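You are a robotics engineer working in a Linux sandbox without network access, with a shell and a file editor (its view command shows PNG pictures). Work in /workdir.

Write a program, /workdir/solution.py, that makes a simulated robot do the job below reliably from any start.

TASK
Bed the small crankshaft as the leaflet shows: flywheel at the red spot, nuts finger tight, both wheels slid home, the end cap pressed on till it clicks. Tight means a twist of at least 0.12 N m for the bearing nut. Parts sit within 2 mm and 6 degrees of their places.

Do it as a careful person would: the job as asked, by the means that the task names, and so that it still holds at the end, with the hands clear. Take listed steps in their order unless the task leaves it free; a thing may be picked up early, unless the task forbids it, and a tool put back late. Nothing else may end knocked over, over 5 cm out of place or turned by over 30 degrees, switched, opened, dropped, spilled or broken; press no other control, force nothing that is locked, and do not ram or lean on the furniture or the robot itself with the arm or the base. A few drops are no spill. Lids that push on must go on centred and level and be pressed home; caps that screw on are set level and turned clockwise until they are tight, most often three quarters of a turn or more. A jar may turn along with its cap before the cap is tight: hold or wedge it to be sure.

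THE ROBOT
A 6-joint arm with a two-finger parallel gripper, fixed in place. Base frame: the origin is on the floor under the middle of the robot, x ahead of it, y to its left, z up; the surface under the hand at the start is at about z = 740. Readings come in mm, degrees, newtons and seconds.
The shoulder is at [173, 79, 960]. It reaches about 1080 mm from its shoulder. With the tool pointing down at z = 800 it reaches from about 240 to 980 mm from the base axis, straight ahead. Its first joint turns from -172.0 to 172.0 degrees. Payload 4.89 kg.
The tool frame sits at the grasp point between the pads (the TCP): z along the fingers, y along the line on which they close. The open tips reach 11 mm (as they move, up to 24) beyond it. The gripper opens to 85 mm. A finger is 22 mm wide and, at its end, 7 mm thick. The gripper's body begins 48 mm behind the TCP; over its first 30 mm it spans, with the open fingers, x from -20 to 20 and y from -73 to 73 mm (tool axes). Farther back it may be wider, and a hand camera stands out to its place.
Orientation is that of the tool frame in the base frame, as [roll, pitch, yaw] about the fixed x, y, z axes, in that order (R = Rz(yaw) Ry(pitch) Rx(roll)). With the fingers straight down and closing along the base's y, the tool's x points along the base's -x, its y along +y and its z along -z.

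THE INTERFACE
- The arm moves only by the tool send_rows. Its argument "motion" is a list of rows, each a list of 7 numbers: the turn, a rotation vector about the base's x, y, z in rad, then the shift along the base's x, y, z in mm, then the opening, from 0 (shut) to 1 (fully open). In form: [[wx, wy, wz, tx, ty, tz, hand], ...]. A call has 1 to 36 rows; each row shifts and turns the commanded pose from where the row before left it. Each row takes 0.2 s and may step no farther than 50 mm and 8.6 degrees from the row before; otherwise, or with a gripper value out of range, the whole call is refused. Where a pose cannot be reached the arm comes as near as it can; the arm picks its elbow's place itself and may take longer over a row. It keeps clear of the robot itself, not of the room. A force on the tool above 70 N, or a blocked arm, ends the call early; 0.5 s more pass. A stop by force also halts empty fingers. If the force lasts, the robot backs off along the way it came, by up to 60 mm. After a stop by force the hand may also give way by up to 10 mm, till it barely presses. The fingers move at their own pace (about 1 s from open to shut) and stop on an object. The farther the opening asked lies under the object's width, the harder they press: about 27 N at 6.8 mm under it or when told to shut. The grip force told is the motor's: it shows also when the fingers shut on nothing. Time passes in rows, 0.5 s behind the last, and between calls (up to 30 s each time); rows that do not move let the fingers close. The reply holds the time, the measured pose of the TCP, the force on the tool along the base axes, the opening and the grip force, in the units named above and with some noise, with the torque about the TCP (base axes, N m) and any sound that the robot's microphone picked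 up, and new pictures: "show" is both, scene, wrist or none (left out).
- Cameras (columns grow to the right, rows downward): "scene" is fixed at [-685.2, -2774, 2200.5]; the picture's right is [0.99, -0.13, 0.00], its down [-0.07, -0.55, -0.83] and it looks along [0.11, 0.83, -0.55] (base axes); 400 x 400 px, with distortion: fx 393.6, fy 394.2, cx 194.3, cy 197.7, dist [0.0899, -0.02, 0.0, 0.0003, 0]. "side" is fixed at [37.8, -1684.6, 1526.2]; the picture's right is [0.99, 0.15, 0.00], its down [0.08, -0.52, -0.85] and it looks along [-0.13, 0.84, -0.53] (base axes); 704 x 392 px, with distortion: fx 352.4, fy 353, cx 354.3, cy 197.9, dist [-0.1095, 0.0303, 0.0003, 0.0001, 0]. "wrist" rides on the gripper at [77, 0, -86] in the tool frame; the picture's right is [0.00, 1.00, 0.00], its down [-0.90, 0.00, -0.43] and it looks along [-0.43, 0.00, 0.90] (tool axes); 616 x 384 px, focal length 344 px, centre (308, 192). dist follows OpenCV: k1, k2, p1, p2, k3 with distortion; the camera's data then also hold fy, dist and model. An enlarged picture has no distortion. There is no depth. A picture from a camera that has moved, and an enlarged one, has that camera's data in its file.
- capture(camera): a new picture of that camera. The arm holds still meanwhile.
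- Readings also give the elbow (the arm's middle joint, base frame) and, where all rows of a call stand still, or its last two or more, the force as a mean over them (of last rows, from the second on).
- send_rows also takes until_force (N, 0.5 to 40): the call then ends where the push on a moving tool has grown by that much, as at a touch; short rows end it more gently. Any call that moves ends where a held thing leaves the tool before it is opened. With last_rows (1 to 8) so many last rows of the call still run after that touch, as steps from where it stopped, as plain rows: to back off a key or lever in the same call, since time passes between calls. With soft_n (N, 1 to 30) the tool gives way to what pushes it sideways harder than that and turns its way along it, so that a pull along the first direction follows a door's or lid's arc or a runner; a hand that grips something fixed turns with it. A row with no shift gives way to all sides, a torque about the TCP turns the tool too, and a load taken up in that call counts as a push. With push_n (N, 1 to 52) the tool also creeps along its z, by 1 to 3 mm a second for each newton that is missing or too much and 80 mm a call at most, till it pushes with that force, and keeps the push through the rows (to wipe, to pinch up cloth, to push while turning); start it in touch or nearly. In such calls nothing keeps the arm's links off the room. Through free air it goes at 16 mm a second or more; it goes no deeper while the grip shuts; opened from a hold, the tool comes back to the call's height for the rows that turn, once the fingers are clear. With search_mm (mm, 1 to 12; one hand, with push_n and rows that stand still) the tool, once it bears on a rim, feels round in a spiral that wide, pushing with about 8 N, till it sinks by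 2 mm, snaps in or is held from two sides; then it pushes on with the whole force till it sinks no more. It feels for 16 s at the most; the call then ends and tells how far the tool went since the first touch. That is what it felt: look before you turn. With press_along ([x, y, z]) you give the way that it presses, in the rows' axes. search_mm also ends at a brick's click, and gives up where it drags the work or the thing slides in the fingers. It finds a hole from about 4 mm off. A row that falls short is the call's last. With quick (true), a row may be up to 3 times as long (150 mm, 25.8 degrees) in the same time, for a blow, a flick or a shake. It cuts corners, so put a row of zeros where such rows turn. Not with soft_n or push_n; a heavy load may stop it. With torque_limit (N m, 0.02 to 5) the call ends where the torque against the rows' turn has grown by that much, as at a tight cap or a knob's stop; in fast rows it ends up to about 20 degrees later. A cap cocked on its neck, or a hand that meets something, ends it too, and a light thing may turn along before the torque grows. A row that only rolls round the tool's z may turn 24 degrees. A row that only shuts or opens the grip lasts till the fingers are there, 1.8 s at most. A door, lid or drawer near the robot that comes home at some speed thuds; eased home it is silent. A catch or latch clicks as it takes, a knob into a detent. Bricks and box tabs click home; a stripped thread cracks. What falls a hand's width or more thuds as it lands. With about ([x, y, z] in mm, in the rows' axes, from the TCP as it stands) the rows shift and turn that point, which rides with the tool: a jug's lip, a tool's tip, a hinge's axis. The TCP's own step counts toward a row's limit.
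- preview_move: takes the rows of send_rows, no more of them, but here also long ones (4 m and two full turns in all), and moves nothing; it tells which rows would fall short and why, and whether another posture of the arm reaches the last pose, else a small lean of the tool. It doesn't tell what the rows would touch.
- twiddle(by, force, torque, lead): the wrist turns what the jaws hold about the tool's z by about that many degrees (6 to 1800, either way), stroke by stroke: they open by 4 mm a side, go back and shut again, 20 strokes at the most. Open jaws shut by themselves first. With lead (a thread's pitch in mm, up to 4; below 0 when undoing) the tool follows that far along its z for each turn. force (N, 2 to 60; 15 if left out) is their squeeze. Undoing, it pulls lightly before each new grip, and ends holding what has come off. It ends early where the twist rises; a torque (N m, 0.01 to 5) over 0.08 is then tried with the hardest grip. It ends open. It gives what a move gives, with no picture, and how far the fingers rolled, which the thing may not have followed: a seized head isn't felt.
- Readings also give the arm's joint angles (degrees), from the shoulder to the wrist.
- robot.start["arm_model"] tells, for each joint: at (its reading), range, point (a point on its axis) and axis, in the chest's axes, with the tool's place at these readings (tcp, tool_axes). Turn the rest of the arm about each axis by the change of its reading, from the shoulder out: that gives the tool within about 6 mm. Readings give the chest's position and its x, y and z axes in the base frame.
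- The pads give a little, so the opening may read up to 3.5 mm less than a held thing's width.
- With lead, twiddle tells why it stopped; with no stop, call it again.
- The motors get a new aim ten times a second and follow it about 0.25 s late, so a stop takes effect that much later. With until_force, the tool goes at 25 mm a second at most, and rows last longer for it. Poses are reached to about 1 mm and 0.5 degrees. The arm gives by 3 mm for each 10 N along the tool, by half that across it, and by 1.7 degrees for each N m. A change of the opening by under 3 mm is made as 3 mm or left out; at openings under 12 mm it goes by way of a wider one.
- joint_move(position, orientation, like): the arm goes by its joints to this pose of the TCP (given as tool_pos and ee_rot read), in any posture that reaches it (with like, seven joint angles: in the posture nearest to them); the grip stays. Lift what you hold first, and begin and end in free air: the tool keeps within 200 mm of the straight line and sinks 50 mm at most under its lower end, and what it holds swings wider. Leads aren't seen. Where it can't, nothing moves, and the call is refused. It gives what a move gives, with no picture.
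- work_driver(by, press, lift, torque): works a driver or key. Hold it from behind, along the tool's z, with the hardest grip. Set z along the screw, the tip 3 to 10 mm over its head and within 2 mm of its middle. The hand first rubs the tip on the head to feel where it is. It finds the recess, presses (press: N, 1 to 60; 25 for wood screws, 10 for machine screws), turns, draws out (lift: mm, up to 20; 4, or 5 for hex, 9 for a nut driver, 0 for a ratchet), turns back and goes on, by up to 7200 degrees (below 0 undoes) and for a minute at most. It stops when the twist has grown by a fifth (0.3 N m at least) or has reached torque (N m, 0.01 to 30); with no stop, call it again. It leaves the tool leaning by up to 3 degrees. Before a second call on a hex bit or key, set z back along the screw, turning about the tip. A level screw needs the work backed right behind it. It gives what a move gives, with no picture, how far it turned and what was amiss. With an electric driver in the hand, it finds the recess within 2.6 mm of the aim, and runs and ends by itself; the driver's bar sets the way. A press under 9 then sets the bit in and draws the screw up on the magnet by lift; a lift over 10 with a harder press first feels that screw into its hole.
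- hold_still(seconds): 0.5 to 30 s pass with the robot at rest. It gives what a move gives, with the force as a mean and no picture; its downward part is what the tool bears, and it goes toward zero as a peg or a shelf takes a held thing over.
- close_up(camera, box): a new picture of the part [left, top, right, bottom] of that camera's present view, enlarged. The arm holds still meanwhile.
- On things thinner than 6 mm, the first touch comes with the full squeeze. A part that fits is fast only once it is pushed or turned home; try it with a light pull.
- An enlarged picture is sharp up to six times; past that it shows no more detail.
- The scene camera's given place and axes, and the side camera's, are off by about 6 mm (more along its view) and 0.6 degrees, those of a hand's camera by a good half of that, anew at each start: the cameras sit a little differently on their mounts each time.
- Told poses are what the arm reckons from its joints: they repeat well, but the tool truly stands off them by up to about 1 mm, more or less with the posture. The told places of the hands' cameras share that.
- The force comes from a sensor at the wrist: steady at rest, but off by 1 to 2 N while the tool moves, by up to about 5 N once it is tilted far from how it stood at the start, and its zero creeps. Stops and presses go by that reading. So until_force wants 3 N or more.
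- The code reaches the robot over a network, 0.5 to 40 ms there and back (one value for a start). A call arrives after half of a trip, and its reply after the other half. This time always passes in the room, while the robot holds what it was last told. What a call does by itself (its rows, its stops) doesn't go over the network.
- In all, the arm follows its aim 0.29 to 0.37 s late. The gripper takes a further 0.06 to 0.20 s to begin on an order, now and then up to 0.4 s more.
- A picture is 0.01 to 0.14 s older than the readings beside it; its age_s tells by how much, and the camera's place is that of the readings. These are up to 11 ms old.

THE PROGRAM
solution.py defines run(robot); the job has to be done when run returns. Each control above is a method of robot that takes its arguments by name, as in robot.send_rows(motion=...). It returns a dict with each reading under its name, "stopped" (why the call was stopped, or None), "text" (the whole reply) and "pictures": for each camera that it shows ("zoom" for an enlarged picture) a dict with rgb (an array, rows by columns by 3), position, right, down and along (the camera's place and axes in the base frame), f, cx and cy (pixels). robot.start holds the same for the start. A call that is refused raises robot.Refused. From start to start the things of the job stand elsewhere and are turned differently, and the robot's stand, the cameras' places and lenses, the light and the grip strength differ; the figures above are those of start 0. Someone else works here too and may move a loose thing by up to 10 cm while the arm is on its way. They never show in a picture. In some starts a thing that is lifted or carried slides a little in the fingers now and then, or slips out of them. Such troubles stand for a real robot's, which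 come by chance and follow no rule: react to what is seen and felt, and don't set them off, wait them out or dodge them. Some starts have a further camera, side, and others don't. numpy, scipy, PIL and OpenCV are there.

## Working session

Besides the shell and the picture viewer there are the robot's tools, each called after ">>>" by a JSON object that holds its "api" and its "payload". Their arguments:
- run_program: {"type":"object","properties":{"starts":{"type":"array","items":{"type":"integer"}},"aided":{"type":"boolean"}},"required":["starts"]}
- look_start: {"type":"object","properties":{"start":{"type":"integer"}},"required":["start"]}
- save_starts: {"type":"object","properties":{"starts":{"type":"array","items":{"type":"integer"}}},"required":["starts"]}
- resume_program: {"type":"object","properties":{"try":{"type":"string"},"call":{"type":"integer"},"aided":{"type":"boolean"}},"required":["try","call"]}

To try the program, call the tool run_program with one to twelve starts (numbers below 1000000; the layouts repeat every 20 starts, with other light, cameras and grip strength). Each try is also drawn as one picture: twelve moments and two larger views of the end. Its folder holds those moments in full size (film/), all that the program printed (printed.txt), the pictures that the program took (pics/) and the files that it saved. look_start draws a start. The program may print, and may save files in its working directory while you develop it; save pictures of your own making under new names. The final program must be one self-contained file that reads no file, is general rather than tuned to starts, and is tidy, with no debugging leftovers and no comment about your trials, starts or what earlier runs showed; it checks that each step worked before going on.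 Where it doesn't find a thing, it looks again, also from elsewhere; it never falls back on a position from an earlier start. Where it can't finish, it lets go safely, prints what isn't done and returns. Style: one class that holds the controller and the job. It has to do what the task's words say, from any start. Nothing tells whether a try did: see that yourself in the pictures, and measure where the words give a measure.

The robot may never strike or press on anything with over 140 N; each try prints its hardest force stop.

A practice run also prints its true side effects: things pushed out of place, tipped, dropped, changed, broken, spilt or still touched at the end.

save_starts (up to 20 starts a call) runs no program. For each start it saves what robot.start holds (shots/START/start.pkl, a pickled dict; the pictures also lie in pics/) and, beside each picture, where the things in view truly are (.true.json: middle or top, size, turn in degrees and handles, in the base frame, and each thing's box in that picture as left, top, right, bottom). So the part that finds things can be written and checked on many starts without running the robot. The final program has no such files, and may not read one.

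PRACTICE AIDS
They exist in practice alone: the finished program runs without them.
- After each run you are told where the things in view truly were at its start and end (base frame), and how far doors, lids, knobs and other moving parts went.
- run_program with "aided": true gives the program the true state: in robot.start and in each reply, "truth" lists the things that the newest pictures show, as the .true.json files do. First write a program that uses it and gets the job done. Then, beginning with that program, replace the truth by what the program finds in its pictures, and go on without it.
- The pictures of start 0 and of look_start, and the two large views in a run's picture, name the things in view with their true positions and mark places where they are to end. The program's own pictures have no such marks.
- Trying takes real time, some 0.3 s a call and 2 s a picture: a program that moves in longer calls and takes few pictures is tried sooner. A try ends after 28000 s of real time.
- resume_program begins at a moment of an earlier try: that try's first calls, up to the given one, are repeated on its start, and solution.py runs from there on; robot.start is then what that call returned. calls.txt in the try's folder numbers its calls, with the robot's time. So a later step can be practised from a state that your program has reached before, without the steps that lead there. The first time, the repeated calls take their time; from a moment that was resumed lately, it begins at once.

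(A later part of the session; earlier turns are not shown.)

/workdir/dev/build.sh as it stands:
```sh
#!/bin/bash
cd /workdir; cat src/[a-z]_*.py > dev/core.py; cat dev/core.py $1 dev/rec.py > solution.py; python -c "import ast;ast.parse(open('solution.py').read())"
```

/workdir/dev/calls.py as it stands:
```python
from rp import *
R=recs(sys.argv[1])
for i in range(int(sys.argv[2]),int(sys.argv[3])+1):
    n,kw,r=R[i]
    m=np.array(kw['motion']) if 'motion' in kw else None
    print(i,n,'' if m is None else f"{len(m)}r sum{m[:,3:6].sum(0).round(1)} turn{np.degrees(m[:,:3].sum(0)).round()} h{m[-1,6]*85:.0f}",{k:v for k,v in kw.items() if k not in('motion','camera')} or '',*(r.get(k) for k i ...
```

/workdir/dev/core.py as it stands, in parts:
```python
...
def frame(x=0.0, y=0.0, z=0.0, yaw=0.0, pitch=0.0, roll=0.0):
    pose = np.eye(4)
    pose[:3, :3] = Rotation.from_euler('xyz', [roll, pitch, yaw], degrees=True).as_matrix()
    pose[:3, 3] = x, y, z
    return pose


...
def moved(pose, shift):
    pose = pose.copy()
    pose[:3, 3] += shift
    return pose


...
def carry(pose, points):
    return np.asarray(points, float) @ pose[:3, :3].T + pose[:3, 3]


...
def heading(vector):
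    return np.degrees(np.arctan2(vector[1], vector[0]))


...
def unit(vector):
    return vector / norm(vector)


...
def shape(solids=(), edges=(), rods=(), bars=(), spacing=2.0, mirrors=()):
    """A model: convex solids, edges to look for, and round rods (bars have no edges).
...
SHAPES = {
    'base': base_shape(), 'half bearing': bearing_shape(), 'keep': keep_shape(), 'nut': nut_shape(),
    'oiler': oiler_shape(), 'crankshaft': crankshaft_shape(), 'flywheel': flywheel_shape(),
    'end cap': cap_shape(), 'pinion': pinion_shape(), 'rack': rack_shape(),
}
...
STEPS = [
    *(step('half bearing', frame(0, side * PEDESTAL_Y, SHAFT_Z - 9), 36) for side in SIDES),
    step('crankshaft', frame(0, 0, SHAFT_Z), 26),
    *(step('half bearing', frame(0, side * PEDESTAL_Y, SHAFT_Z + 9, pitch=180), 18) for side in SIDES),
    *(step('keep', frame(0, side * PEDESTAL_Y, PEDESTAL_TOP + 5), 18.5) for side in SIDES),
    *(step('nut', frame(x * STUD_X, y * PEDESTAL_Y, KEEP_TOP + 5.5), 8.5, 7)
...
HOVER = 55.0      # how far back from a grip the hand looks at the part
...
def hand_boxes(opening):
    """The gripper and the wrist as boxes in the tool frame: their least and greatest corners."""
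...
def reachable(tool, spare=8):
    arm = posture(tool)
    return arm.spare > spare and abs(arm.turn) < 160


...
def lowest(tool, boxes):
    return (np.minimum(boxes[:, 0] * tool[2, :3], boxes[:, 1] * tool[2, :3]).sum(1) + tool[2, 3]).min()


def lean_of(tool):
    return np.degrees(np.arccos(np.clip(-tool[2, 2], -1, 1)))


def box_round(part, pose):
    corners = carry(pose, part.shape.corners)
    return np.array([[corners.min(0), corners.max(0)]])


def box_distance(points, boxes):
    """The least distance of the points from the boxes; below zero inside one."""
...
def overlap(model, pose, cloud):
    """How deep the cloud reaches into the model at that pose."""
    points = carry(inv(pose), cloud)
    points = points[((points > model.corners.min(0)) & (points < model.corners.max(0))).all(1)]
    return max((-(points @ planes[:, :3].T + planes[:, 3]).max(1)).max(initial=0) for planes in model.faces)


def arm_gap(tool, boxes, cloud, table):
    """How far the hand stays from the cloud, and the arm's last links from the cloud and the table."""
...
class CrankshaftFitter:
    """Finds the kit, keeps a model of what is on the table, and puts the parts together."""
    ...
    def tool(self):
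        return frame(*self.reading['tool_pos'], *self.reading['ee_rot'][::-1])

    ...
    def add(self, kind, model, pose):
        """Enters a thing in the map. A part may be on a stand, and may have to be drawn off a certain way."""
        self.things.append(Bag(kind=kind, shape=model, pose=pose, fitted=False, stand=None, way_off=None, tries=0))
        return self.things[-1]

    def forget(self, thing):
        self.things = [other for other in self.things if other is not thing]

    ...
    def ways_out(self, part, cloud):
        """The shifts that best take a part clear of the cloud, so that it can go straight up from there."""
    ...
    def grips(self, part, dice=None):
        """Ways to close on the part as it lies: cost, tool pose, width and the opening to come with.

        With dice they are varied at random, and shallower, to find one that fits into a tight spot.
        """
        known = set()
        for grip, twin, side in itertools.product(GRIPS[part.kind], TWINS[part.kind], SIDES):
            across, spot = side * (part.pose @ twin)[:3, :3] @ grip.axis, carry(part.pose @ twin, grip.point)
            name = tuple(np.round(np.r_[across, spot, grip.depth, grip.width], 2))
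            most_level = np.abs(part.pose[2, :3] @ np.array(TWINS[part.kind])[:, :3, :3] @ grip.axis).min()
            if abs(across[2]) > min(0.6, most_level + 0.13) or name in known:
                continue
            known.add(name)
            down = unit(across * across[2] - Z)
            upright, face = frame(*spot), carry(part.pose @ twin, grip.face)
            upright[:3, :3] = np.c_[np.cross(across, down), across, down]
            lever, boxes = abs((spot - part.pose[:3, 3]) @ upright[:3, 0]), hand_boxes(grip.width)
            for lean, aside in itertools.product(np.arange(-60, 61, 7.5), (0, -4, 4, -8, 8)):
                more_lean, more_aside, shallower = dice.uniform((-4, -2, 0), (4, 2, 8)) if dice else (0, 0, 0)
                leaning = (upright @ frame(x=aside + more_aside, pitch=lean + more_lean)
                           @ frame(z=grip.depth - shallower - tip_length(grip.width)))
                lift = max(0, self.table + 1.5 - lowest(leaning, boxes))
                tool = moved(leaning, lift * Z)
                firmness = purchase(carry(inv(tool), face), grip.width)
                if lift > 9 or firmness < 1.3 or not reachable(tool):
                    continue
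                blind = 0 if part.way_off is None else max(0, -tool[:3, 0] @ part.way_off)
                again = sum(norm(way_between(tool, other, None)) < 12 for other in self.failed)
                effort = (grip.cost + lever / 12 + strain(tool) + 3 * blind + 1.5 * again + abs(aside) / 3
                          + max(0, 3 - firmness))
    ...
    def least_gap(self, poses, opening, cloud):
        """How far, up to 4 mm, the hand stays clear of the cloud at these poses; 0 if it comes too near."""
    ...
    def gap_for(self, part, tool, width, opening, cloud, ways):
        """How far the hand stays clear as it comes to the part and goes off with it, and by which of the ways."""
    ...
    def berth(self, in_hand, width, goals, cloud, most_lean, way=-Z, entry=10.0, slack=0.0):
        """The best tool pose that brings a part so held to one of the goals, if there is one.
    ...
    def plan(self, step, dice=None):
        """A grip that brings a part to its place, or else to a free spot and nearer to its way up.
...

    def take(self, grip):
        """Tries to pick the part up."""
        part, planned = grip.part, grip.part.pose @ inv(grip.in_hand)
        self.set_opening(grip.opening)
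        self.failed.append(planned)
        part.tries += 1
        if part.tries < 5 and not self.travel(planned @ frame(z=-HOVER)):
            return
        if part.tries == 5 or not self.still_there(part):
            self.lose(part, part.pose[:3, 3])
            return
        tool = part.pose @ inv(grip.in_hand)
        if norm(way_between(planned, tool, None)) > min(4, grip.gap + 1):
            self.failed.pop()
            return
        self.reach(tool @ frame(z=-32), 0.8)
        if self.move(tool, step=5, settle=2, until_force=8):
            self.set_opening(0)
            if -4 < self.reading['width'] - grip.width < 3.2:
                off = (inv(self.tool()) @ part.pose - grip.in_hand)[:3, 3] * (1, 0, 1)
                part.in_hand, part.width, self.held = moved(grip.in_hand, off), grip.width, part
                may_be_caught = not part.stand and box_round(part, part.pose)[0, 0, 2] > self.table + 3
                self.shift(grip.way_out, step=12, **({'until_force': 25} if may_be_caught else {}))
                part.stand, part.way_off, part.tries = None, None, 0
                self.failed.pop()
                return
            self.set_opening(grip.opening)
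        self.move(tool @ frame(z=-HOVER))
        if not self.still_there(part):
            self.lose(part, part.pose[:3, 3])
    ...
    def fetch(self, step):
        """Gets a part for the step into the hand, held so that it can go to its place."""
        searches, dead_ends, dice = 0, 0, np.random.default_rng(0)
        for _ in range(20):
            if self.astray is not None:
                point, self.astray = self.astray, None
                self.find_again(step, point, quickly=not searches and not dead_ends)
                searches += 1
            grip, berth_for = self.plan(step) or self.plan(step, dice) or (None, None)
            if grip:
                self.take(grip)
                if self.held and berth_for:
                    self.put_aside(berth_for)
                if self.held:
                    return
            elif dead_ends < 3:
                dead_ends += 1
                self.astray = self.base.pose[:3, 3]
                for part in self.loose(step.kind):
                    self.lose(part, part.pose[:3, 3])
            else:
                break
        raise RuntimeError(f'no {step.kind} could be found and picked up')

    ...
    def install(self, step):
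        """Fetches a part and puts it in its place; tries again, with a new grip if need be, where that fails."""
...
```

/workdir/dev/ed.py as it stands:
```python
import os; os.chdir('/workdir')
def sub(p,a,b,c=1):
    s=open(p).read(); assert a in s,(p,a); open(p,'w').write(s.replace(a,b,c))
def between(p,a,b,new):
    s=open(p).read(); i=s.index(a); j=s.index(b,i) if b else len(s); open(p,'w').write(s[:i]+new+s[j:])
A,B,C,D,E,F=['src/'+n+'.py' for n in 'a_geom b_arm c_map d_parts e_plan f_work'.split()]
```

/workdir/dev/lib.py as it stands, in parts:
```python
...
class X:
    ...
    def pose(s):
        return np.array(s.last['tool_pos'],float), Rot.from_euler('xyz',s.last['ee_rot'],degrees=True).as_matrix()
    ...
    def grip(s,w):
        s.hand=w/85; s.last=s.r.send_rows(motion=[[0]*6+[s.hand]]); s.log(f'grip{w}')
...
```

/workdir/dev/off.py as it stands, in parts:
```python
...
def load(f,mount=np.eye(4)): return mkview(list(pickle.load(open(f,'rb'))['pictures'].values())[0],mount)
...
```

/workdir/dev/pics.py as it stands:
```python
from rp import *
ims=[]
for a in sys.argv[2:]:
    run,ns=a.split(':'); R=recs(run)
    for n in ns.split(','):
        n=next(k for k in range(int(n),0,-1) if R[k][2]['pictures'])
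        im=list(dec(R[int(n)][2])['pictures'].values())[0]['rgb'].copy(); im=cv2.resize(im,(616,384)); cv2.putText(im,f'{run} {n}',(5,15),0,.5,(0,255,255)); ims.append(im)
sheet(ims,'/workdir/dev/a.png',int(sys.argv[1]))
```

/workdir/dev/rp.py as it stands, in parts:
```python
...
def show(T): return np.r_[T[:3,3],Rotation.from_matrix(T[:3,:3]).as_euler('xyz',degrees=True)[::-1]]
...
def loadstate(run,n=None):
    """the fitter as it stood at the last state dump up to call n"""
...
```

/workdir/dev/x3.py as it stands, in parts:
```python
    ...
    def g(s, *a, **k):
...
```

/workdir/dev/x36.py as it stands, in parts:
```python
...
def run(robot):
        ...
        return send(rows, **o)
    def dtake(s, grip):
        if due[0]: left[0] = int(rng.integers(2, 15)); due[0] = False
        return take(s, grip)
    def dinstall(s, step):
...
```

```bash
cd /workdir/dev; grep -v ' SH ' ../runs/032_start160/log.txt | awk -F'[][]' '$2>=500 && $2<=714' | cut -c1-190 | grep -v 'novelties\|search_space \[\]\|map_parts \[\]'; ls ../runs/032_start160 | tr '\n' ' '
```

```text
[503] see_held [-0.  -0.1 -0.4] [ 0.  -0.1  0. ] w 15.2
[504] base_in_view [-0.6, 0.3, 0.3, 0.1]
[504] play_of_keep [ 0.03  0.17 -0.  ]
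[504] offer [0.4, -49.9, 130.7, 150.1, -0.1, 180.0]
[509] slide_on True off [ 0.3  0.  -0.2] F [ 1. -0.  1.] calls 5 stopped in row 9: the force on the tool changed by
[513] base_in_view [0.0, 0.3, -0.1, -0.0]
[513] inspect short 0.5 [-0.0, -50.0, 108.5, -0.0, -0.8, -0.5]
[513] == plan oiler ([184.3, 294.2, 13.9, 0.1, -0.0, 0.0], 'cost 0.0', 'in_hand', [0.0, 0.0, 23.1, -180.0, 0.0, -180.0], 27)  
[516] still_there True [0.4, -0.1, -0.1, 0.0, -0.0, 0.0]
[520] take None   [184.0, 294.4, 91.4]
[523] !! lose oiler [ 59. 129. 172.] DROP
[524] offer False
[558] search_space [('oile', [25.0, 90.5, 19.4, -105.7, -0.1, 86.2])]
[558] search_table [('oile', [25.0, 90.5, 19.4, -105.7, -0.1, 86.2])]
[558] find_again None  thud [33.2, 101.0, 133.2]
[558] == plan oiler None  
[558] == plan oiler None  DICE
[558] !! lose oiler [25. 91. 19.] not held
[587] search_space [('oile', [24.8, 90.5, 19.2, -104.5, -15.4, 85.2])]
[587] search_table [('oile', [24.8, 90.5, 19.2, -104.5, -15.4, 85.2])]
[587] find_again None  thud [34.0, 100.8, 133.0]
[587] == plan oiler None  
[587] == plan oiler None  DICE
[587] !! lose oiler [25. 90. 19.] not held
[618] search_space [('oile', [24.8, 90.4, 19.4, -106.9, -0.2, 83.4])]
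[618] search_table [('oile', [24.8, 90.4, 19.4, -106.9, -0.2, 83.4])]
[618] find_again None  thud [33.5, 100.6, 132.4]
[618] == plan oiler None  
[618] == plan oiler None  DICE
[618] !! lose oiler [25. 90. 19.] not held
[646] search_space [('oile', [24.8, 90.4, 19.5, -103.8, -31.2, 85.3])]
[646] search_table [('oile', [24.8, 90.4, 19.5, -103.8, -31.2, 85.3])]
[646] find_again None  thud [32.6, 99.6, 133.1]
[646] == plan oiler None  
[646] == plan oiler ([24.8, 90.4, 19.5, -103.8, -31.2, 85.3], 'cost 14.8', 'in_hand', [7.6, 0.0, 25.3, -0.0, 9.2, -90.0], 40) ASIDE DICE
[652] still_there True [-0.2, 0.2, -0.2, 0.0, 0.3, 0.2]
[658] still_there True [1.0, -0.2, -4.9, -0.2, -3.5, -2.1]
[658] take None  thud [39.6, 124.6, 90.7]
[658] == plan oiler None  
[658] == plan oiler ([29.6, 88.3, 19.6, -107.6, -31.2, 85.3], 'cost 11.8', 'in_hand', [0.8, 0.0, 24.6, -0.0, 0.2, -90.0], 40) ASIDE DICE
[661] still_there True [-0.2, 0.1, 0.1, -0.0, -0.2, -0.1]
[667] still_there True [1.6, -0.7, -2.9, -0.3, -7.8, -4.7]
[667] take None  thud [48.0, 125.9, 87.3]
[667] == plan oiler None  
[667] == plan oiler ([31.8, 85.8, 19.6, -116.9, -31.2, 85.3], 'cost 13.0', 'in_hand', [5.1, 0.2, 25.5, 180.0, -23.8, -90.0], 40) ASIDE DICE
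[671] still_there True [-0.3, 0.5, -0.5, 0.0, 0.3, 0.2]
[679] still_there True [1.1, -0.2, -4.1, -0.2, -3.8, -2.3]
[679] take None  thud [65.6, 139.3, 69.9]
[679] == plan oiler None  
[679] == plan oiler ([35.5, 83.1, 19.9, -121.0, -31.2, 85.3], 'cost 13.4', 'in_hand', [-1.5, -0.0, 25.5, 180.0, -7.5, -90.0], 40) ASIDE DICE
[682] still_there True [0.1, 0.1, -0.3, -0.1, -0.9, -0.6]
[682] take None  thud [68.0, 123.5, 81.2]
[682] == plan oiler None  
[682] == plan oiler ([35.7, 82.9, 20.1, -122.1, -31.2, 85.3], 'cost 13.0', 'in_hand', [7.5, 0.6, 25.4, 180.0, -24.8, -90.0], 40) ASIDE DICE
[683] !! lose oiler [36. 83. 20.] not held
[683] take None  thud [68.0, 123.5, 81.2]
[714] search_space [('oile', [35.0, 82.4, 19.3, 55.7, -44.5, -86.4])]
[714] search_table [('oile', [35.0, 82.4, 19.3, 55.7, -44.5, -86.4])]
[714] find_again None  thud [49.9, 124.7, 126.4]
[714] == plan oiler None  
[714] == plan oiler None  DICE
[714] FAIL no oiler could be found and picked up
[714] set_down None  thud [49.9, 124.7, 126.4]
[714] == plan flywheel ([4.8, -224.7, 62.2, 0.1, -0.0, 0.0], 'cost 0.2', 'in_hand', [0.0, -0.0, 54.0, -180.0, -0.0, -180.0], 28)  
calls.txt film film.png first.pk log.txt map.pk pics printed.txt rec.pkl solution.py state161.pk state174.pk state226.pk state248.pk state290.pk state320.pk state345.pk state356.pk state389.pk state415.pk state439.pk state465.pk state491.pk state513.pk state524.pk state558.pk state587.pk state618.pk state63.pk state683.pk state714.pk state725.pk state765.pk state823.pk state833.pk state87.pk state873.pk state923.pk state935.pk state99.pk 
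```

```bash
cd /workdir/dev; python calls.py 032_start160 647 667 | cut -c1-190; python pics.py 3 032_start160:554,556,558,652,658,682
```

```text
647 send_rows 1r sum[0. 0. 0.] turn[0. 0. 0.] h40  [592.6, -40.6, 873.3] [0.9, -0.1, -0.1] 40.4 0.0
648 send_rows 1r sum[ 0.   0.  17.5] turn[-0.  0. -0.] h40  [592.9, -40.7, 890.0] [0.8, 0.3, -0.4] 40.4 0.0
649 send_rows 30r sum[ 7.8 24.4  0. ] turn[ 41.  50. 213.] h40  [602.0, -16.6, 890.9] [2.1, 0.6, -1.1] 40.4 0.1
650 send_rows 4r sum[  0.   0. -60.] turn[0. 0. 0.] h40  [602.1, -16.8, 830.8] [1.2, -0.2, 0.3] 40.0 0.1
651 send_rows 3r sum[-2.   1.3  0.2] turn[0. 0. 0.] h40  [599.9, -15.8, 830.8] [1.1, 0.4, -0.7] 40.4 0.1
652 close_up  {'box': [193, 106, 412, 242]}
653 send_rows 3r sum[ -3.7  -7.6 -21.2] turn[0. 0. 0.] h40  [596.1, -23.5, 809.3] [1.3, 0.3, -0.9] 40.0 0.0
654 send_rows 9r sum[ -5.3 -11.  -29.6] turn[0. 0. 0.] h40 {'until_force': 8} [591.1, -34.7, 780.1] [2.0, 0.4, -0.1] 40.0 0.0
655 send_rows 1r sum[0. 0. 0.] turn[0. 0. 0.] h0  [591.2, -34.4, 781.3] [2.1, 0.8, 2.5] 19.2 33.5
656 send_rows 1r sum[0. 0. 0.] turn[0. 0. 0.] h40  [590.9, -34.3, 779.9] [2.0, 0.1, -0.3] 40.0 0.1
657 send_rows 2r sum[ 9.1 18.9 50.9] turn[ 0. -0. -0.] h40  [599.6, -15.5, 830.8] [1.7, 0.4, -0.1] 40.0 0.0
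658 close_up  {'box': [193, 106, 412, 243]}
659 send_rows 1r sum[0. 0. 0.] turn[0. 0. 0.] h40  [600.0, -15.2, 831.2] [1.8, 0.3, -0.2] 40.0 0.1
660 send_rows 4r sum[ 8.2  1.  -3.8] turn[-9.  3. -3.] h40  [608.7, -13.8, 827.3] [1.8, 0.2, -0.2] 40.0 0.1
661 close_up  {'box': [196, 118, 411, 253]}
662 send_rows 3r sum[ -5.3 -10.5 -19.7] turn[ 0.  0. -0.] h40  [602.8, -24.5, 807.5] [1.7, 1.0, 0.3] 40.0 0.0
663 send_rows 9r sum[ -7.5 -14.8 -27.3] turn[ 0. -0. -0.] h40 {'until_force': 8} [594.9, -39.3, 780.3] [2.2, 0.7, -0.2] 40.0 0.0
664 send_rows 1r sum[0. 0. 0.] turn[0. 0. 0.] h0  [594.9, -39.2, 780.5] [2.2, 1.0, 0.3] 19.6 32.7
665 send_rows 1r sum[0. 0. 0.] turn[0. 0. 0.] h40  [594.8, -39.1, 779.6] [1.8, 0.6, -0.1] 40.4 0.0
666 send_rows 2r sum[13.  25.5 47. ] turn[ 0. -0.  0.] h40  [608.0, -14.2, 827.4] [2.4, 1.2, -0.5] 40.4 0.1
667 close_up  {'box': [195, 120, 410, 254]}
```

View /workdir/dev/a.png

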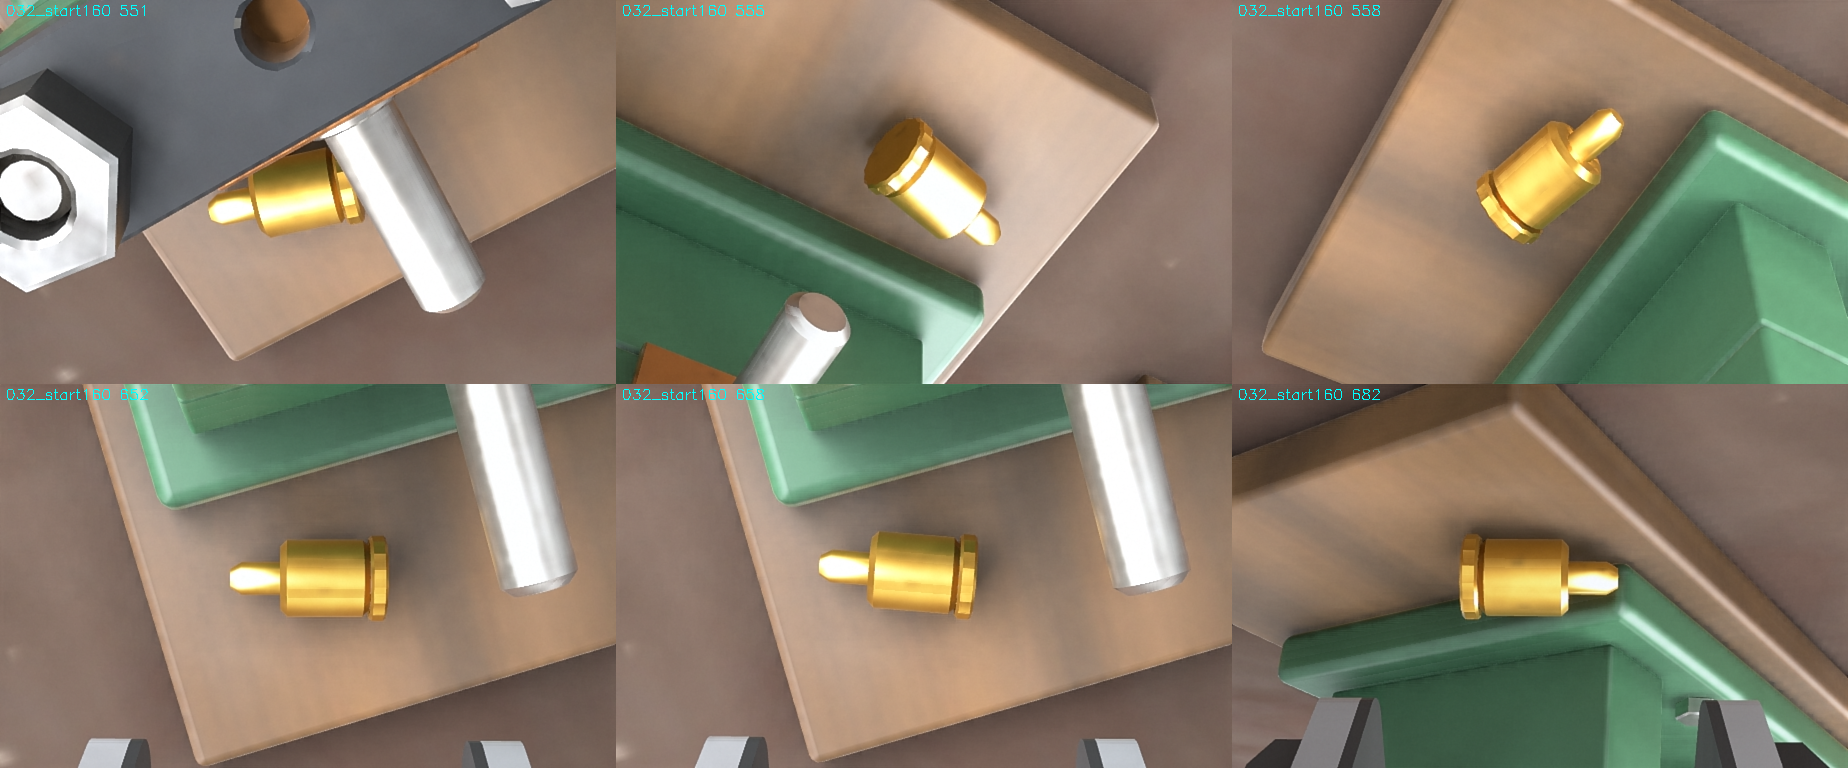

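```bash
cd /workdir/dev; cat t45.py | head -30; cat > e64.py <<'EOF'
exec(open('ed.py').read())
sub(E,"""        known = set()
        for grip, twin, side""","""        known, floor = set(), self.table
        if part.way_off is None and not (dice and dice.random() < 0.5):
            floor = max(floor, box_round(part, part.pose)[0, 0, 2] - 0.5)
        for grip, twin, side""")
sub(E,"lift = max(0, self.table + 1.5 - lowest(leaning, boxes))","lift = max(0, floor + 1.5 - lowest(leaning, boxes))")
EOF
python e64.py; cat > t53.py <<'EOF'
from rp import *
s=loadstate('032_start160',558)
B=s.base.pose
print([(t.kind,show(inv(B)@t.pose)) for t in s.things if not t.fitted and t.kind not in('surroundings',)])
for p in ([25.0, 90.5, 19.4, -105.7, -0.1, 86.2],[24.8, 90.5, 19.2, -104.5, -15.4, 85.2],[35.0, 82.4, 19.3, 55.7, -44.5, -86.4]):
    t=s.add('oiler',SHAPES['oiler'],B@frame(*p)); st=[x for x in STEPS if x.kind=='oiler'][1]
    dice=np.random.default_rng(0)
    for d in (None,dice,dice):
        t0=time.time(); r=s.plan(st,d); print(p,d is not None,r and (round(r[0].cost,1),r[0].width,r[0].opening,show(r[0].in_hand),r[0].gap),round(time.time()-t0,1))
    s.forget(t)
EOF
python t53.py
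```

```text
exec(open('rp.py').read())
def case(run,n,kind,p6):
    s=loadstate(run,n); B=s.base.pose
    s.things=[t for t in s.things if t.kind!=kind or t.fitted]
    part=s.add(kind,SHAPES[kind],B@frame(*p6))
    step=[x for x in STEPS if x.kind==kind][sum(t.fitted and t.kind==kind for t in s.things)]
    s.failed=[]
    return s,part,step
CASES={'nutstand':('028_start129',1055,'nut',(108.7,-215.2,4.9,51.9,-0.6,-0.2)),
 'nutfloor':('028_start128',515,'nut',(131.6,10,9.8,148.9,1.1,178.9)),
 'crank':('028_start125',224,'crankshaft',(87.1,26.0,21.7,17.3,67.2,14.7)),
 'crank11':('028_start125',224,'crankshaft',(76.6,-2.6,13.6,0,-84.8,0)),
 'crank17':('028_start125',224,'crankshaft',(88,-0.2,14,0,84.8,0)),
}
if __name__=='__main__':
  for name in sys.argv[1:]:
    s,part,step=case(*CASES[name]); Bi=inv(s.base.pose)
    print('==',name,[(t.kind,show(Bi@t.pose)[:4].round(1).tolist()) for t in s.things if norm((t.pose-part.pose)[:2,3])<110 and t is not part])
    cloud=s.cloud(part.pose[:3,3],400,[part]); ways=s.ways_out(part,cloud); print('ways',[(Bi[:3,:3]@w).round().tolist() for w in ways])
    G=sorted(s.grips(part),key=lambda o:o[0]); ok=[(c,t,w,o,*s.gap_for(part,t,w,o,cloud,ways)) for c,t,w,o in G]
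    good=[x for x in ok if x[4]]; print(len(G),'grips',len(good),'free', 'qt',quarter_turns(step,part.pose))
    for c,t,w,o,g,way in good[:5]: print('  ',round(c,1),w,o,round(g,1),'lean',round(lean_of(t)),show(inv(t)@part.pose).round(1))
    t0=time.time(); g,a=s.plan(step); print('plan',g and (g.cost,g.width,g.opening,show(g.in_hand).round()),bool(a),round(time.time()-t0))
[('base', array([-0.,  0.,  0., -0.,  0., -0.])), ('leaflet', array([239.7 ,   0.03,   0.  ,  -0.23,  -0.  ,   0.  ])), ('stand', array([119.72,  -0.22,  44.52,   0.02,  -0.  ,   0.  ])), ('flywheel', array([   4.77, -224.66,   62.2 ,    0.13,   -0.  ,    0.  ])), ('stand', array([   4.77, -224.66,   62.2 ,    0.13,   -0.  ,    0.  ])), ('end cap', array([ 134.9 , -212.81,   44.75,    0.07,   -0.  ,    0.  ])), ('stand', array([ 134.9 , -212.81,   44.75,    0.07,   -0.  ,    0.  ])), ('pinion', array([129.3 , 323.82,  44.46,   0.55,  -0.  ,   0.  ])), ('stand', array([129.3 , 323.82,  44.46,   0.55,  -0.  ,   0.  ])), ('rack', array([-10.07, 329.23,  15.31,  -0.05,  -0.  ,   0.  ]))]
[25.0, 90.5, 19.4, -105.7, -0.1, 86.2] False None 7.1
[25.0, 90.5, 19.4, -105.7, -0.1, 86.2] True None 11.7
[25.0, 90.5, 19.4, -105.7, -0.1, 86.2] True None 13.2
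[24.8, 90.5, 19.2, -104.5, -15.4, 85.2] False None 6.8
[24.8, 90.5, 19.2, -104.5, -15.4, 85.2] True None 12.6
[24.8, 90.5, 19.2, -104.5, -15.4, 85.2] True None 13.7
[35.0, 82.4, 19.3, 55.7, -44.5, -86.4] False None 7.1
[35.0, 82.4, 19.3, 55.7, -44.5, -86.4] True (np.float64(13.2), 28, 40, array([ 1.19,  0.03, 25.78,  0.  , 89.58, 90.  ]), np.float64(0.907929509355764)) 12.8
[35.0, 82.4, 19.3, 55.7, -44.5, -86.4] True (np.float64(12.3), 28, 40, array([ -1.28,  -0.14,  25.89,  -0.  ,  89.42, -90.  ]), np.float64(1.0692186620043422)) 13.6
```

```bash
cd /workdir/dev; cat > t54.py <<'EOF'
from rp import *
s=loadstate('032_start160',558); B=s.base.pose; Bi=inv(B)
part=s.add('oiler',SHAPES['oiler'],B@frame(25.0, 90.5, 19.4, -105.7, -0.1, 86.2))
cloud=s.cloud(part.pose[:3,3],400,[part]); ways=s.ways_out(part,cloud); print(ways)
G=sorted(s.grips(part),key=lambda o:o[0]); print(Counter(g[2] for g in G))
rows=[]
for c,t,w,o in G:
    if o!=w+5: continue
    b=hand_boxes(o); P=carry(inv(t),cloud)
    per=[box_distance(P,b[k:k+1]) for k in range(len(b))]
    rows.append((min(per),w,np.argmin(per),round(lean_of(t)),(Bi[:3,:3]@t[:3,2]).round(2),show(inv(t)@part.pose)[:3].round(1),round(arm_gap(t,b,cloud,s.table),1),s.gap_for(part,t,w,o,cloud,ways)[0]))
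for r in sorted(rows,key=lambda r:-r[0])[:14]: print(*r)
EOF
python t54.py
```

```text
[array([ 0.,  0., 55.])]
Counter({28: 354, 15: 345})
1.7347436094848037 28 5 23 [-0.16 -0.35 -0.92] [ 2.6 -0.2 23.7] 1.7 0.0
1.7347436094848037 28 9 23 [-0.16 -0.35 -0.92] [-2.6  0.2 23.7] 1.7 0.0
1.5696420674321605 28 5 30 [-0.19 -0.47 -0.86] [-2.  -0.3 22.9] 1.6 0.0
1.5696420674321605 28 9 30 [-0.19 -0.47 -0.86] [ 2.   0.3 22.9] 1.6 0.0
1.5326281468621976 28 5 53 [-0.25 -0.75 -0.61] [-4.9 -0.4 23.2] 1.5 0.0
1.5221029549613583 28 5 45 [-0.24 -0.67 -0.71] [-6.8 -0.4 20.6] 1.5 0.0
1.5221029549613583 28 9 45 [-0.24 -0.67 -0.71] [ 6.8  0.4 20.6] 1.5 0.0
1.4619972059660749 28 5 23 [-0.16 -0.35 -0.92] [ 6.3 -0.2 25.2] 1.5 0.0
1.4619972059660749 28 9 23 [-0.16 -0.35 -0.92] [-6.3  0.2 25.2] 1.5 0.0
1.4416540139992342 28 5 38 [-0.22 -0.57 -0.79] [-6.2 -0.3 20.9] 1.4 0.0
1.4416540139992342 28 9 38 [-0.22 -0.57 -0.79] [ 6.2  0.3 20.9] 1.4 0.0
1.4179220814100317 28 5 45 [-0.24 -0.67 -0.71] [-4.  -0.4 23.4] 1.4 0.0
1.4179220814100317 28 9 45 [-0.24 -0.67 -0.71] [ 4.   0.4 23.4] 1.4 0.0
1.369653040684287 28 5 60 [-0.27 -0.82 -0.5 ] [-5.7 -0.4 22.7] 1.4 0.0
```

```bash
cd /workdir/dev; cat > e65.py <<'EOF'
exec(open('ed.py').read())
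between(E,"    def ways_out(self","    def grips(self",'''    def rub(self, part, way, cloud):
        """How much a part rubs on the cloud as it goes off by that shift, and straight up from there."""
        cloud = cloud[norm((cloud - part.pose[:3, 3])[:, :2], axis=1) < part.shape.size + 70]
        path = [far * unit(way) for far in np.arange(3, norm(way), 4)] + [way + up * Z for up in range(0, 100, 6)]
        return sum(max(0, overlap(part.shape, moved(part.pose, shift), cloud) - 1.5) for shift in path)

    def ways_out(self, part, cloud):
        """The shifts that best take a part clear of the cloud."""
        if part.way_off is not None:
            return [36 * part.way_off]
        if not self.rub(part, HOVER * Z, cloud):
            return [HOVER * Z]
        ways = [HOVER * Z] + [far * frame(yaw=heading(part.pose[:2, 1]) + yaw, pitch=-rise)[:3, 0]
                              for rise, far in ((50, 55), (5, 36), (5, 70)) for yaw in range(0, 360, 45)]
        rubs = [self.rub(part, way, cloud) for way in ways]
        return [way for way, rub in zip(ways, rubs) if rub < min(rubs) + 1][:6]

''')
between(E,"        coming = self.least_gap(way_in","        return 0.0, None\n\n    def berth(",'''        coming, backwards = self.least_gap(way_in, opening, cloud), (hover - tool)[:3, 3]
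        for way in ways + [backwards] * (part.way_off is None) if coming else ():
            way_out = [moved(tool, share * way) for share in (0, 0.15, 0.35, 0.65, 1)] + [moved(tool, way + 30 * Z)]
            going = reachable(way_out[-2], 2) and self.least_gap(way_out, width, cloud)
            if going and (way is not backwards or self.rub(part, way, cloud) < 1):
                return min(coming, going), way
''')
EOF
python e65.py; python t53.py | tail -9; cat t46.py
```

```text
[25.0, 90.5, 19.4, -105.7, -0.1, 86.2] False (np.float64(10.3), 28, 40, array([ -2.01,  -0.27,  22.91,   0.  , -29.9 , -90.  ]), np.float64(1.3118255924292772)) 6.3
[25.0, 90.5, 19.4, -105.7, -0.1, 86.2] True (np.float64(9.2), 28, 40, array([ -0.49,   0.  ,  23.56,   0.  , -25.2 , -90.  ]), np.float64(1.8149235329414068)) 11.4
[25.0, 90.5, 19.4, -105.7, -0.1, 86.2] True (np.float64(9.7), 28, 40, array([  -0.38,    0.  ,   24.22, -180.  ,  -23.92,  -90.  ]), np.float64(1.6319782371523956)) 12.3
[24.8, 90.5, 19.2, -104.5, -15.4, 85.2] False (np.float64(10.6), 28, 40, array([ -2.14,  -0.35,  23.15,   0.  , -14.55, -90.  ]), np.float64(1.1717051627774977)) 6.7
[24.8, 90.5, 19.2, -104.5, -15.4, 85.2] True (np.float64(9.6), 28, 40, array([ -0.49,   0.  ,  23.56,   0.  ,  -9.85, -90.  ]), np.float64(1.5615677018500345)) 11.2
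[24.8, 90.5, 19.2, -104.5, -15.4, 85.2] True (np.float64(9.8), 28, 40, array([ -0.38,  -0.  ,  24.22, 180.  ,  -8.56, -90.  ]), np.float64(1.5420627527368538)) 11.5
[35.0, 82.4, 19.3, 55.7, -44.5, -86.4] False None 6.4
[35.0, 82.4, 19.3, 55.7, -44.5, -86.4] True (np.float64(13.2), 28, 40, array([ 1.19,  0.03, 25.78,  0.  , 89.58, 90.  ]), np.float64(0.907929509355764)) 10.8
[35.0, 82.4, 19.3, 55.7, -44.5, -86.4] True (np.float64(12.3), 28, 40, array([ -1.28,  -0.14,  25.89,  -0.  ,  89.42, -90.  ]), np.float64(1.0692186620043422)) 13.4
exec(open('t45.py').read().split("if __name__")[0])
for name in sys.argv[1:]:
  for trial in range(3):
    s,part,step=case(*CASES[name]); Bi=inv(s.base.pose); rng=np.random.default_rng(trial)
    if trial: part.pose=moved(part.pose,rng.normal(size=3)*(.7,.7,0))
    for dice in (None,rng):
        t0=time.time(); g,a=s.plan(step,dice); print(name,trial,bool(dice),g and (round(g.cost,1),g.width,g.opening,'lean %.0f'%lean_of(part.pose@inv(g.in_hand)),show(g.in_hand).round().tolist()),'ASIDE' if a else '',round(time.time()-t0),flush=True)
        if g: break
```

```bash
cd /workdir/dev; cat > e66.py <<'EOF'
exec(open('ed.py').read())
sub(F,'''    def take(self, grip):
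        """Tries to pick the part up."""''','''    def take(self, grip, anyhow):
        """Tries to pick the part up; with anyhow, a second try may also hold it by a narrower place than was meant."""''')
sub(F,'''            if -4 < self.reading['width'] - grip.width < 3.2:
                off = (inv(self.tool()) @ part.pose - grip.in_hand)[:3, 3] * (1, 0, 1)
                part.in_hand, part.width, self.held = moved(grip.in_hand, off), grip.width, part
''','''            narrower = grip.width - self.reading['width']
            if -3.2 < narrower < max(4, 0.4 * grip.width * (anyhow and part.tries > 1)):
                off = (inv(self.tool()) @ part.pose - grip.in_hand)[:3, 3] * (1, 0, 1)
                part.in_hand, self.held = moved(grip.in_hand, off), part
                part.width = grip.width if narrower < 4 else self.reading['width']
''')
sub(F,"self.take(grip)","self.take(grip, anyhow=bool(berth_for))")
sub('dev/x36.py',"def dtake(s, grip):","def dtake(s, grip, anyhow):")
sub('dev/x36.py',"return take(s, grip)","return take(s, grip, anyhow)")
EOF
python e66.py; cd ..; cat > dev/x40.py <<'EOF'
exec(open('/workdir/dev/x3.py').read())
def run(robot):
    s = CrankshaftFitter.__new__(CrankshaftFitter)
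    s.__dict__.update(_pk.load(open('/workdir/runs/032_start160/state558.pk', 'rb')))
    s.robot, s.reading = robot, robot.start
    s.first_views = _pk.load(open('/workdir/runs/032_start160/first.pk', 'rb'))
    s.aim = s.tool(); s.astray = carry(s.base.pose, (25, 90, 19))
    s.install(STEPS[12]); print('done')
EOF
bash dev/build.sh dev/x40.py; awk 'length>120{print FILENAME": "FNR": "length}' src/*.py; cd dev; timeout 500 python t46.py nutstand nutfloor crank
```

```text
nutstand 0 False (np.float64(4.5), 17, 29, 'lean 60', [-7.0, -0.0, 25.0, 49.0, -48.0, 140.0]) ASIDE 20
nutstand 1 False (np.float64(4.5), 17, 29, 'lean 60', [-7.0, -0.0, 25.0, 49.0, -48.0, 140.0]) ASIDE 21
nutstand 2 False (np.float64(4.5), 17, 29, 'lean 60', [-7.0, -0.0, 25.0, 49.0, -48.0, 140.0]) ASIDE 20
nutfloor 0 False (np.float64(2.1), 17, 29, 'lean 0', [0.0, 0.0, 24.0, 30.0, -1.0, -1.0])  1
nutfloor 1 False (np.float64(2.2), 17, 29, 'lean 0', [0.0, 0.0, 24.0, 30.0, -1.0, -1.0])  1
nutfloor 2 False (np.float64(2.1), 17, 29, 'lean 0', [0.0, 0.0, 24.0, 30.0, -1.0, -1.0])  1Traceback (most recent call last):
  File "/workdir/dev/t46.py", line 7, in <module>
    t0=time.time(); g,a=s.plan(step,dice); print(name,trial,bool(dice),g and (round(g.cost,1),g.width,g.opening,'lean %.0f'%lean_of(part.pose@inv(g.in_hand)),show(g.in_hand).round().tolist()),'ASIDE' if a else '',round(time.time()-t0),flush=True)
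                    ^^^
TypeError: cannot unpack non-iterable NoneType object
```

>>> {"api": "resume_program", "payload": {"try": "032_start160", "call": 558}}

```text
start 160: the program ran to its end; ended at 1783 s after 109 calls; force stops 0; side effects: none; picture: runs/033_start160/film.png
truly, at the start (base frame, mm): small crankshaft middle [680.0, -143.0, 774.0], turned -180.0 degrees; half bearing middle [684.0, 275.0, 749.0], turned -148.0 degrees; half bearing middle [585.0, 41.0, 749.0], turned -106.0 degrees; bearing keep middle [732.0, -7.0, 745.0], turned -84.0 degrees; wick oiler middle [539.0, 69.0, 754.0], turned 166.0 degrees; half bearing middle [449.0, -39.0, 749.0], turned 35.0 degrees; half bearing middle [471.0, 158.0, 749.0], turned -65.0 degrees; bearing keep middle [321.0, 37.0, 745.0], turned 30.0 degrees; wick oiler middle [745.0, 154.0, 754.0], turned -22.0 degrees; flywheel middle [565.0, -364.0, 801.0], turned 90.0 degrees; road pinion middle [690.0, 185.0, 784.0], turned -90.0 degrees; bearing nut middle [767.0, -126.0, 745.0], turned -13.0 degrees; bearing nut middle [671.0, -274.0, 745.0], turned 97.0 degrees; bearing nut middle [758.0, -204.0, 745.0], turned -59.0 degrees; bearing nut middle [751.0, -322.0, 745.0], turned -142.0 degrees; end cap middle [695.0, -352.0, 784.0], turned 90.0 degrees
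truly, at the end (base frame, mm): small crankshaft middle [561.0, -143.0, 805.0], turned 0.0 degrees; half bearing middle [560.0, -90.0, 824.0], turned 90.0 degrees; half bearing middle [560.0, -90.0, 806.0], turned -90.0 degrees; bearing keep middle [560.0, -189.0, 838.0], turned 0.0 degrees; wick oiler middle [560.0, -189.0, 848.0], turned 151.0 degrees; half bearing middle [560.0, -190.0, 806.0], turned 90.0 degrees; half bearing middle [560.0, -190.0, 824.0], turned -90.0 degrees; bearing keep middle [560.0, -90.0, 838.0], turned 0.0 degrees; wick oiler middle [560.0, -90.0, 848.0], turned -26.0 degrees; flywheel middle [565.0, -364.0, 801.0], turned 90.0 degrees; bearing nut middle [587.0, -190.0, 848.0], turned -15.0 degrees; bearing nut middle [587.0, -90.0, 848.0], turned 113.0 degrees; bearing nut middle [533.0, -190.0, 848.0], turned -66.0 degrees; bearing nut middle [533.0, -90.0, 848.0], turned 165.0 degrees; end cap middle [695.0, -352.0, 784.0], turned 90.0 degrees; leaflet middle [899.0, -140.0, 873.0], turned -90.0 degrees
done
```

```bash
cd /workdir/dev; sed -i 's/g,a=s.plan(step,dice);/g,a=s.plan(step,dice) or (None,None);/' t46.py; grep -v ' SH ' ../runs/033_start160/log.txt | cut -c1-170 | tail -22; (timeout 550 python t46.py crank > /tmp/c1.txt &  timeout 550 python t46.py crank11 crank17 > /tmp/c2.txt; wait); cat /tmp/c1.txt /tmp/c2.txt
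```

```text
[73] search_space []
[73] search_space []
[73] search_space []
[73] map_parts []
[73] search_table [('oile', [180.9, -100.7, 7.9, 41.4, 67.0, 85.3])]
[73] search_space []
[73] find_again None  thudthud [161.0, -141.1, 114.8]
[73] == plan oiler ([180.9, -100.7, 7.9, 41.4, 67.0, 85.3], 'cost 0.6', 'in_hand', [0.0, 0.0, 23.1, 93.2, -59.9, -93.7], 27) ASIDE 
[77] still_there True [0.2, 0.4, -0.1, -0.0, -0.3, 0.8]
[81] take None  thudthud [182.8, -98.2, 86.3]
[83] see_held [ 0.  -0.  -0.9] [ 0.   0.1 -0. ] w 13.2
[90] put_aside None  thudthud [-187.8, -223.6, 76.5]
[90] == plan oiler ([-188.0, -224.0, 7.1, 45.1, -0.0, 88.0], 'cost 5.5', 'in_hand', [-0.5, -0.0, 28.5, 90.0, 0.0, -144.5], 27)  
[93] still_there True [-1.2, -0.1, 0.5, -0.0, -1.1, 0.0]
[98] take None  thudthud [-172.9, -241.1, 79.8]
[102] see_held [-0.2 -0.1 -0.3] [ 0.  -0.3 -0. ] w 15.2
[103] base_in_view [-0.9, 0.1, -0.2, 0.1]
[103] play_of_keep [-0.08  0.24 -0.  ]
[103] offer [-16.9, 54.6, 131.0, 165.1, 35.2, 180.0]
[105] slide_on True off [ 0.7 -0.5  0.2] F [ 1.  0. -1.] calls 2 stopped in row 9: the force on the tool changed by
[109] base_in_view [-1.1, -0.2, 0.1, 0.1]
[109] inspect short 0.5 [-0.0, 50.0, 108.5, 0.1, -1.1, -0.6]
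crank 0 False None  8
crank 0 True (np.float64(11.2), 36, 48, 'lean 21', [22.0, 0.0, 5.0, -0.0, -47.0, 180.0]) ASIDE 31
crank 1 False None  9
crank 1 True (np.float64(11.6), 36, 48, 'lean 24', [22.0, 0.0, 4.0, -0.0, -44.0, 180.0]) ASIDE 31
crank 2 False None  9
crank 2 True (np.float64(11.8), 36, 48, 'lean 16', [-23.0, 0.0, 8.0, 180.0, -53.0, 180.0])  28
crank11 0 False None  10
crank11 0 True (np.float64(3.7), 48, 60, 'lean 5', [1.0, 10.0, 20.0, -0.0, 90.0, -90.0])  1
crank11 1 False None  11
crank11 1 True (np.float64(4.3), 48, 60, 'lean 7', [1.0, 10.0, 20.0, -0.0, 85.0, -90.0])  2
crank11 2 False None  10
crank11 2 True (np.float64(5.2), 48, 60, 'lean 6', [4.0, 10.0, 20.0, -0.0, 87.0, -90.0])  4
crank17 0 False None  11
crank17 0 True (np.float64(7.2), 36, 44, 'lean 4', [-20.0, -0.0, 22.0, 180.0, -89.0, 180.0])  12
crank17 1 False None  12
crank17 1 True (np.float64(7.3), 36, 44, 'lean 3', [-20.0, 0.0, 19.0, 180.0, -82.0, 180.0])  13
crank17 2 False None  11
crank17 2 True (np.float64(7.3), 36, 44, 'lean 1', [-20.0, 0.0, 20.0, 180.0, -86.0, 180.0])  12
```

```bash
cd /workdir && ls && ls src dev runs | head -150 && wc -l src/*.py
```

```text
dev
pics
runs
shots
solution.py
src
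start0
dev:
a.png
a0.png
a1.png
all0.png
all1.png
b.png
blobs.pk
build.sh
c.png
cal.pkl
calls.py
cases.py
core.py
d.png
e1.py
e60.py
e61.py
e62.py
e63.py
e64.py
e65.py
e66.py
ed.py
fit.py
held.py
keep_solution.py
lib.py
ls.py
mont.py
nuts.pk
o0.txt
o1.txt
off.py
p1.pkl
pics.py
rec.py
res0.pk
res1.pk
rp.py
sp0.pk
sp1.pk
sp2.pk
sp3.pk
t1.py
t10.py
t11.py
t12.py
t13.py
t14.py
t15.py
t16.py
t17.py
t18.py
t19.py
t2.py
t20.py
t21.py
t22.py
t23.py
t24.py
t25.py
t26.py
t27.py
t28.py
t29.py
t3.py
t30.py
t31.py
t32.py
t33.py
t34.py
t35.py
t36.py
t37.py
t38.py
t39.py
t4.py
t40.py
t41.py
t42.py
t43.py
t44.py
t45.py
t46.py
t47.py
t48.py
t49.py
t5.py
t50.py
t51.py
t52.py
t53.py
t54.py
t6.py
t7.py
t8.py
t9.py
x1.py
x2.py
x3.py
x36.py
x4.py
x40.py
x5.py
x6.py

runs:
002_start1
003_start1
004_start1
005_start1
006_start1
007_start1
008_start1
009_start1
010_start1
011_start1
012_start1
013_start0
013_start10
013_start2
013_start3
013_start4
013_start5
013_start6
013_start7
013_start8
013_start9
014_start1
014_start8
015_start22
015_start23
015_start24
015_start25
015_start26
015_start30
015_start32
015_start34
015_start35
015_start38
015_start39
016_start20
016_start27
016_start29
016_start31
016_start33
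016_start36
016_start37
017_start43
  834 src/a_geom.py
  234 src/b_arm.py
   99 src/c_map.py
  166 src/d_parts.py
  203 src/e_plan.py
  374 src/f_work.py
 1910 total
```

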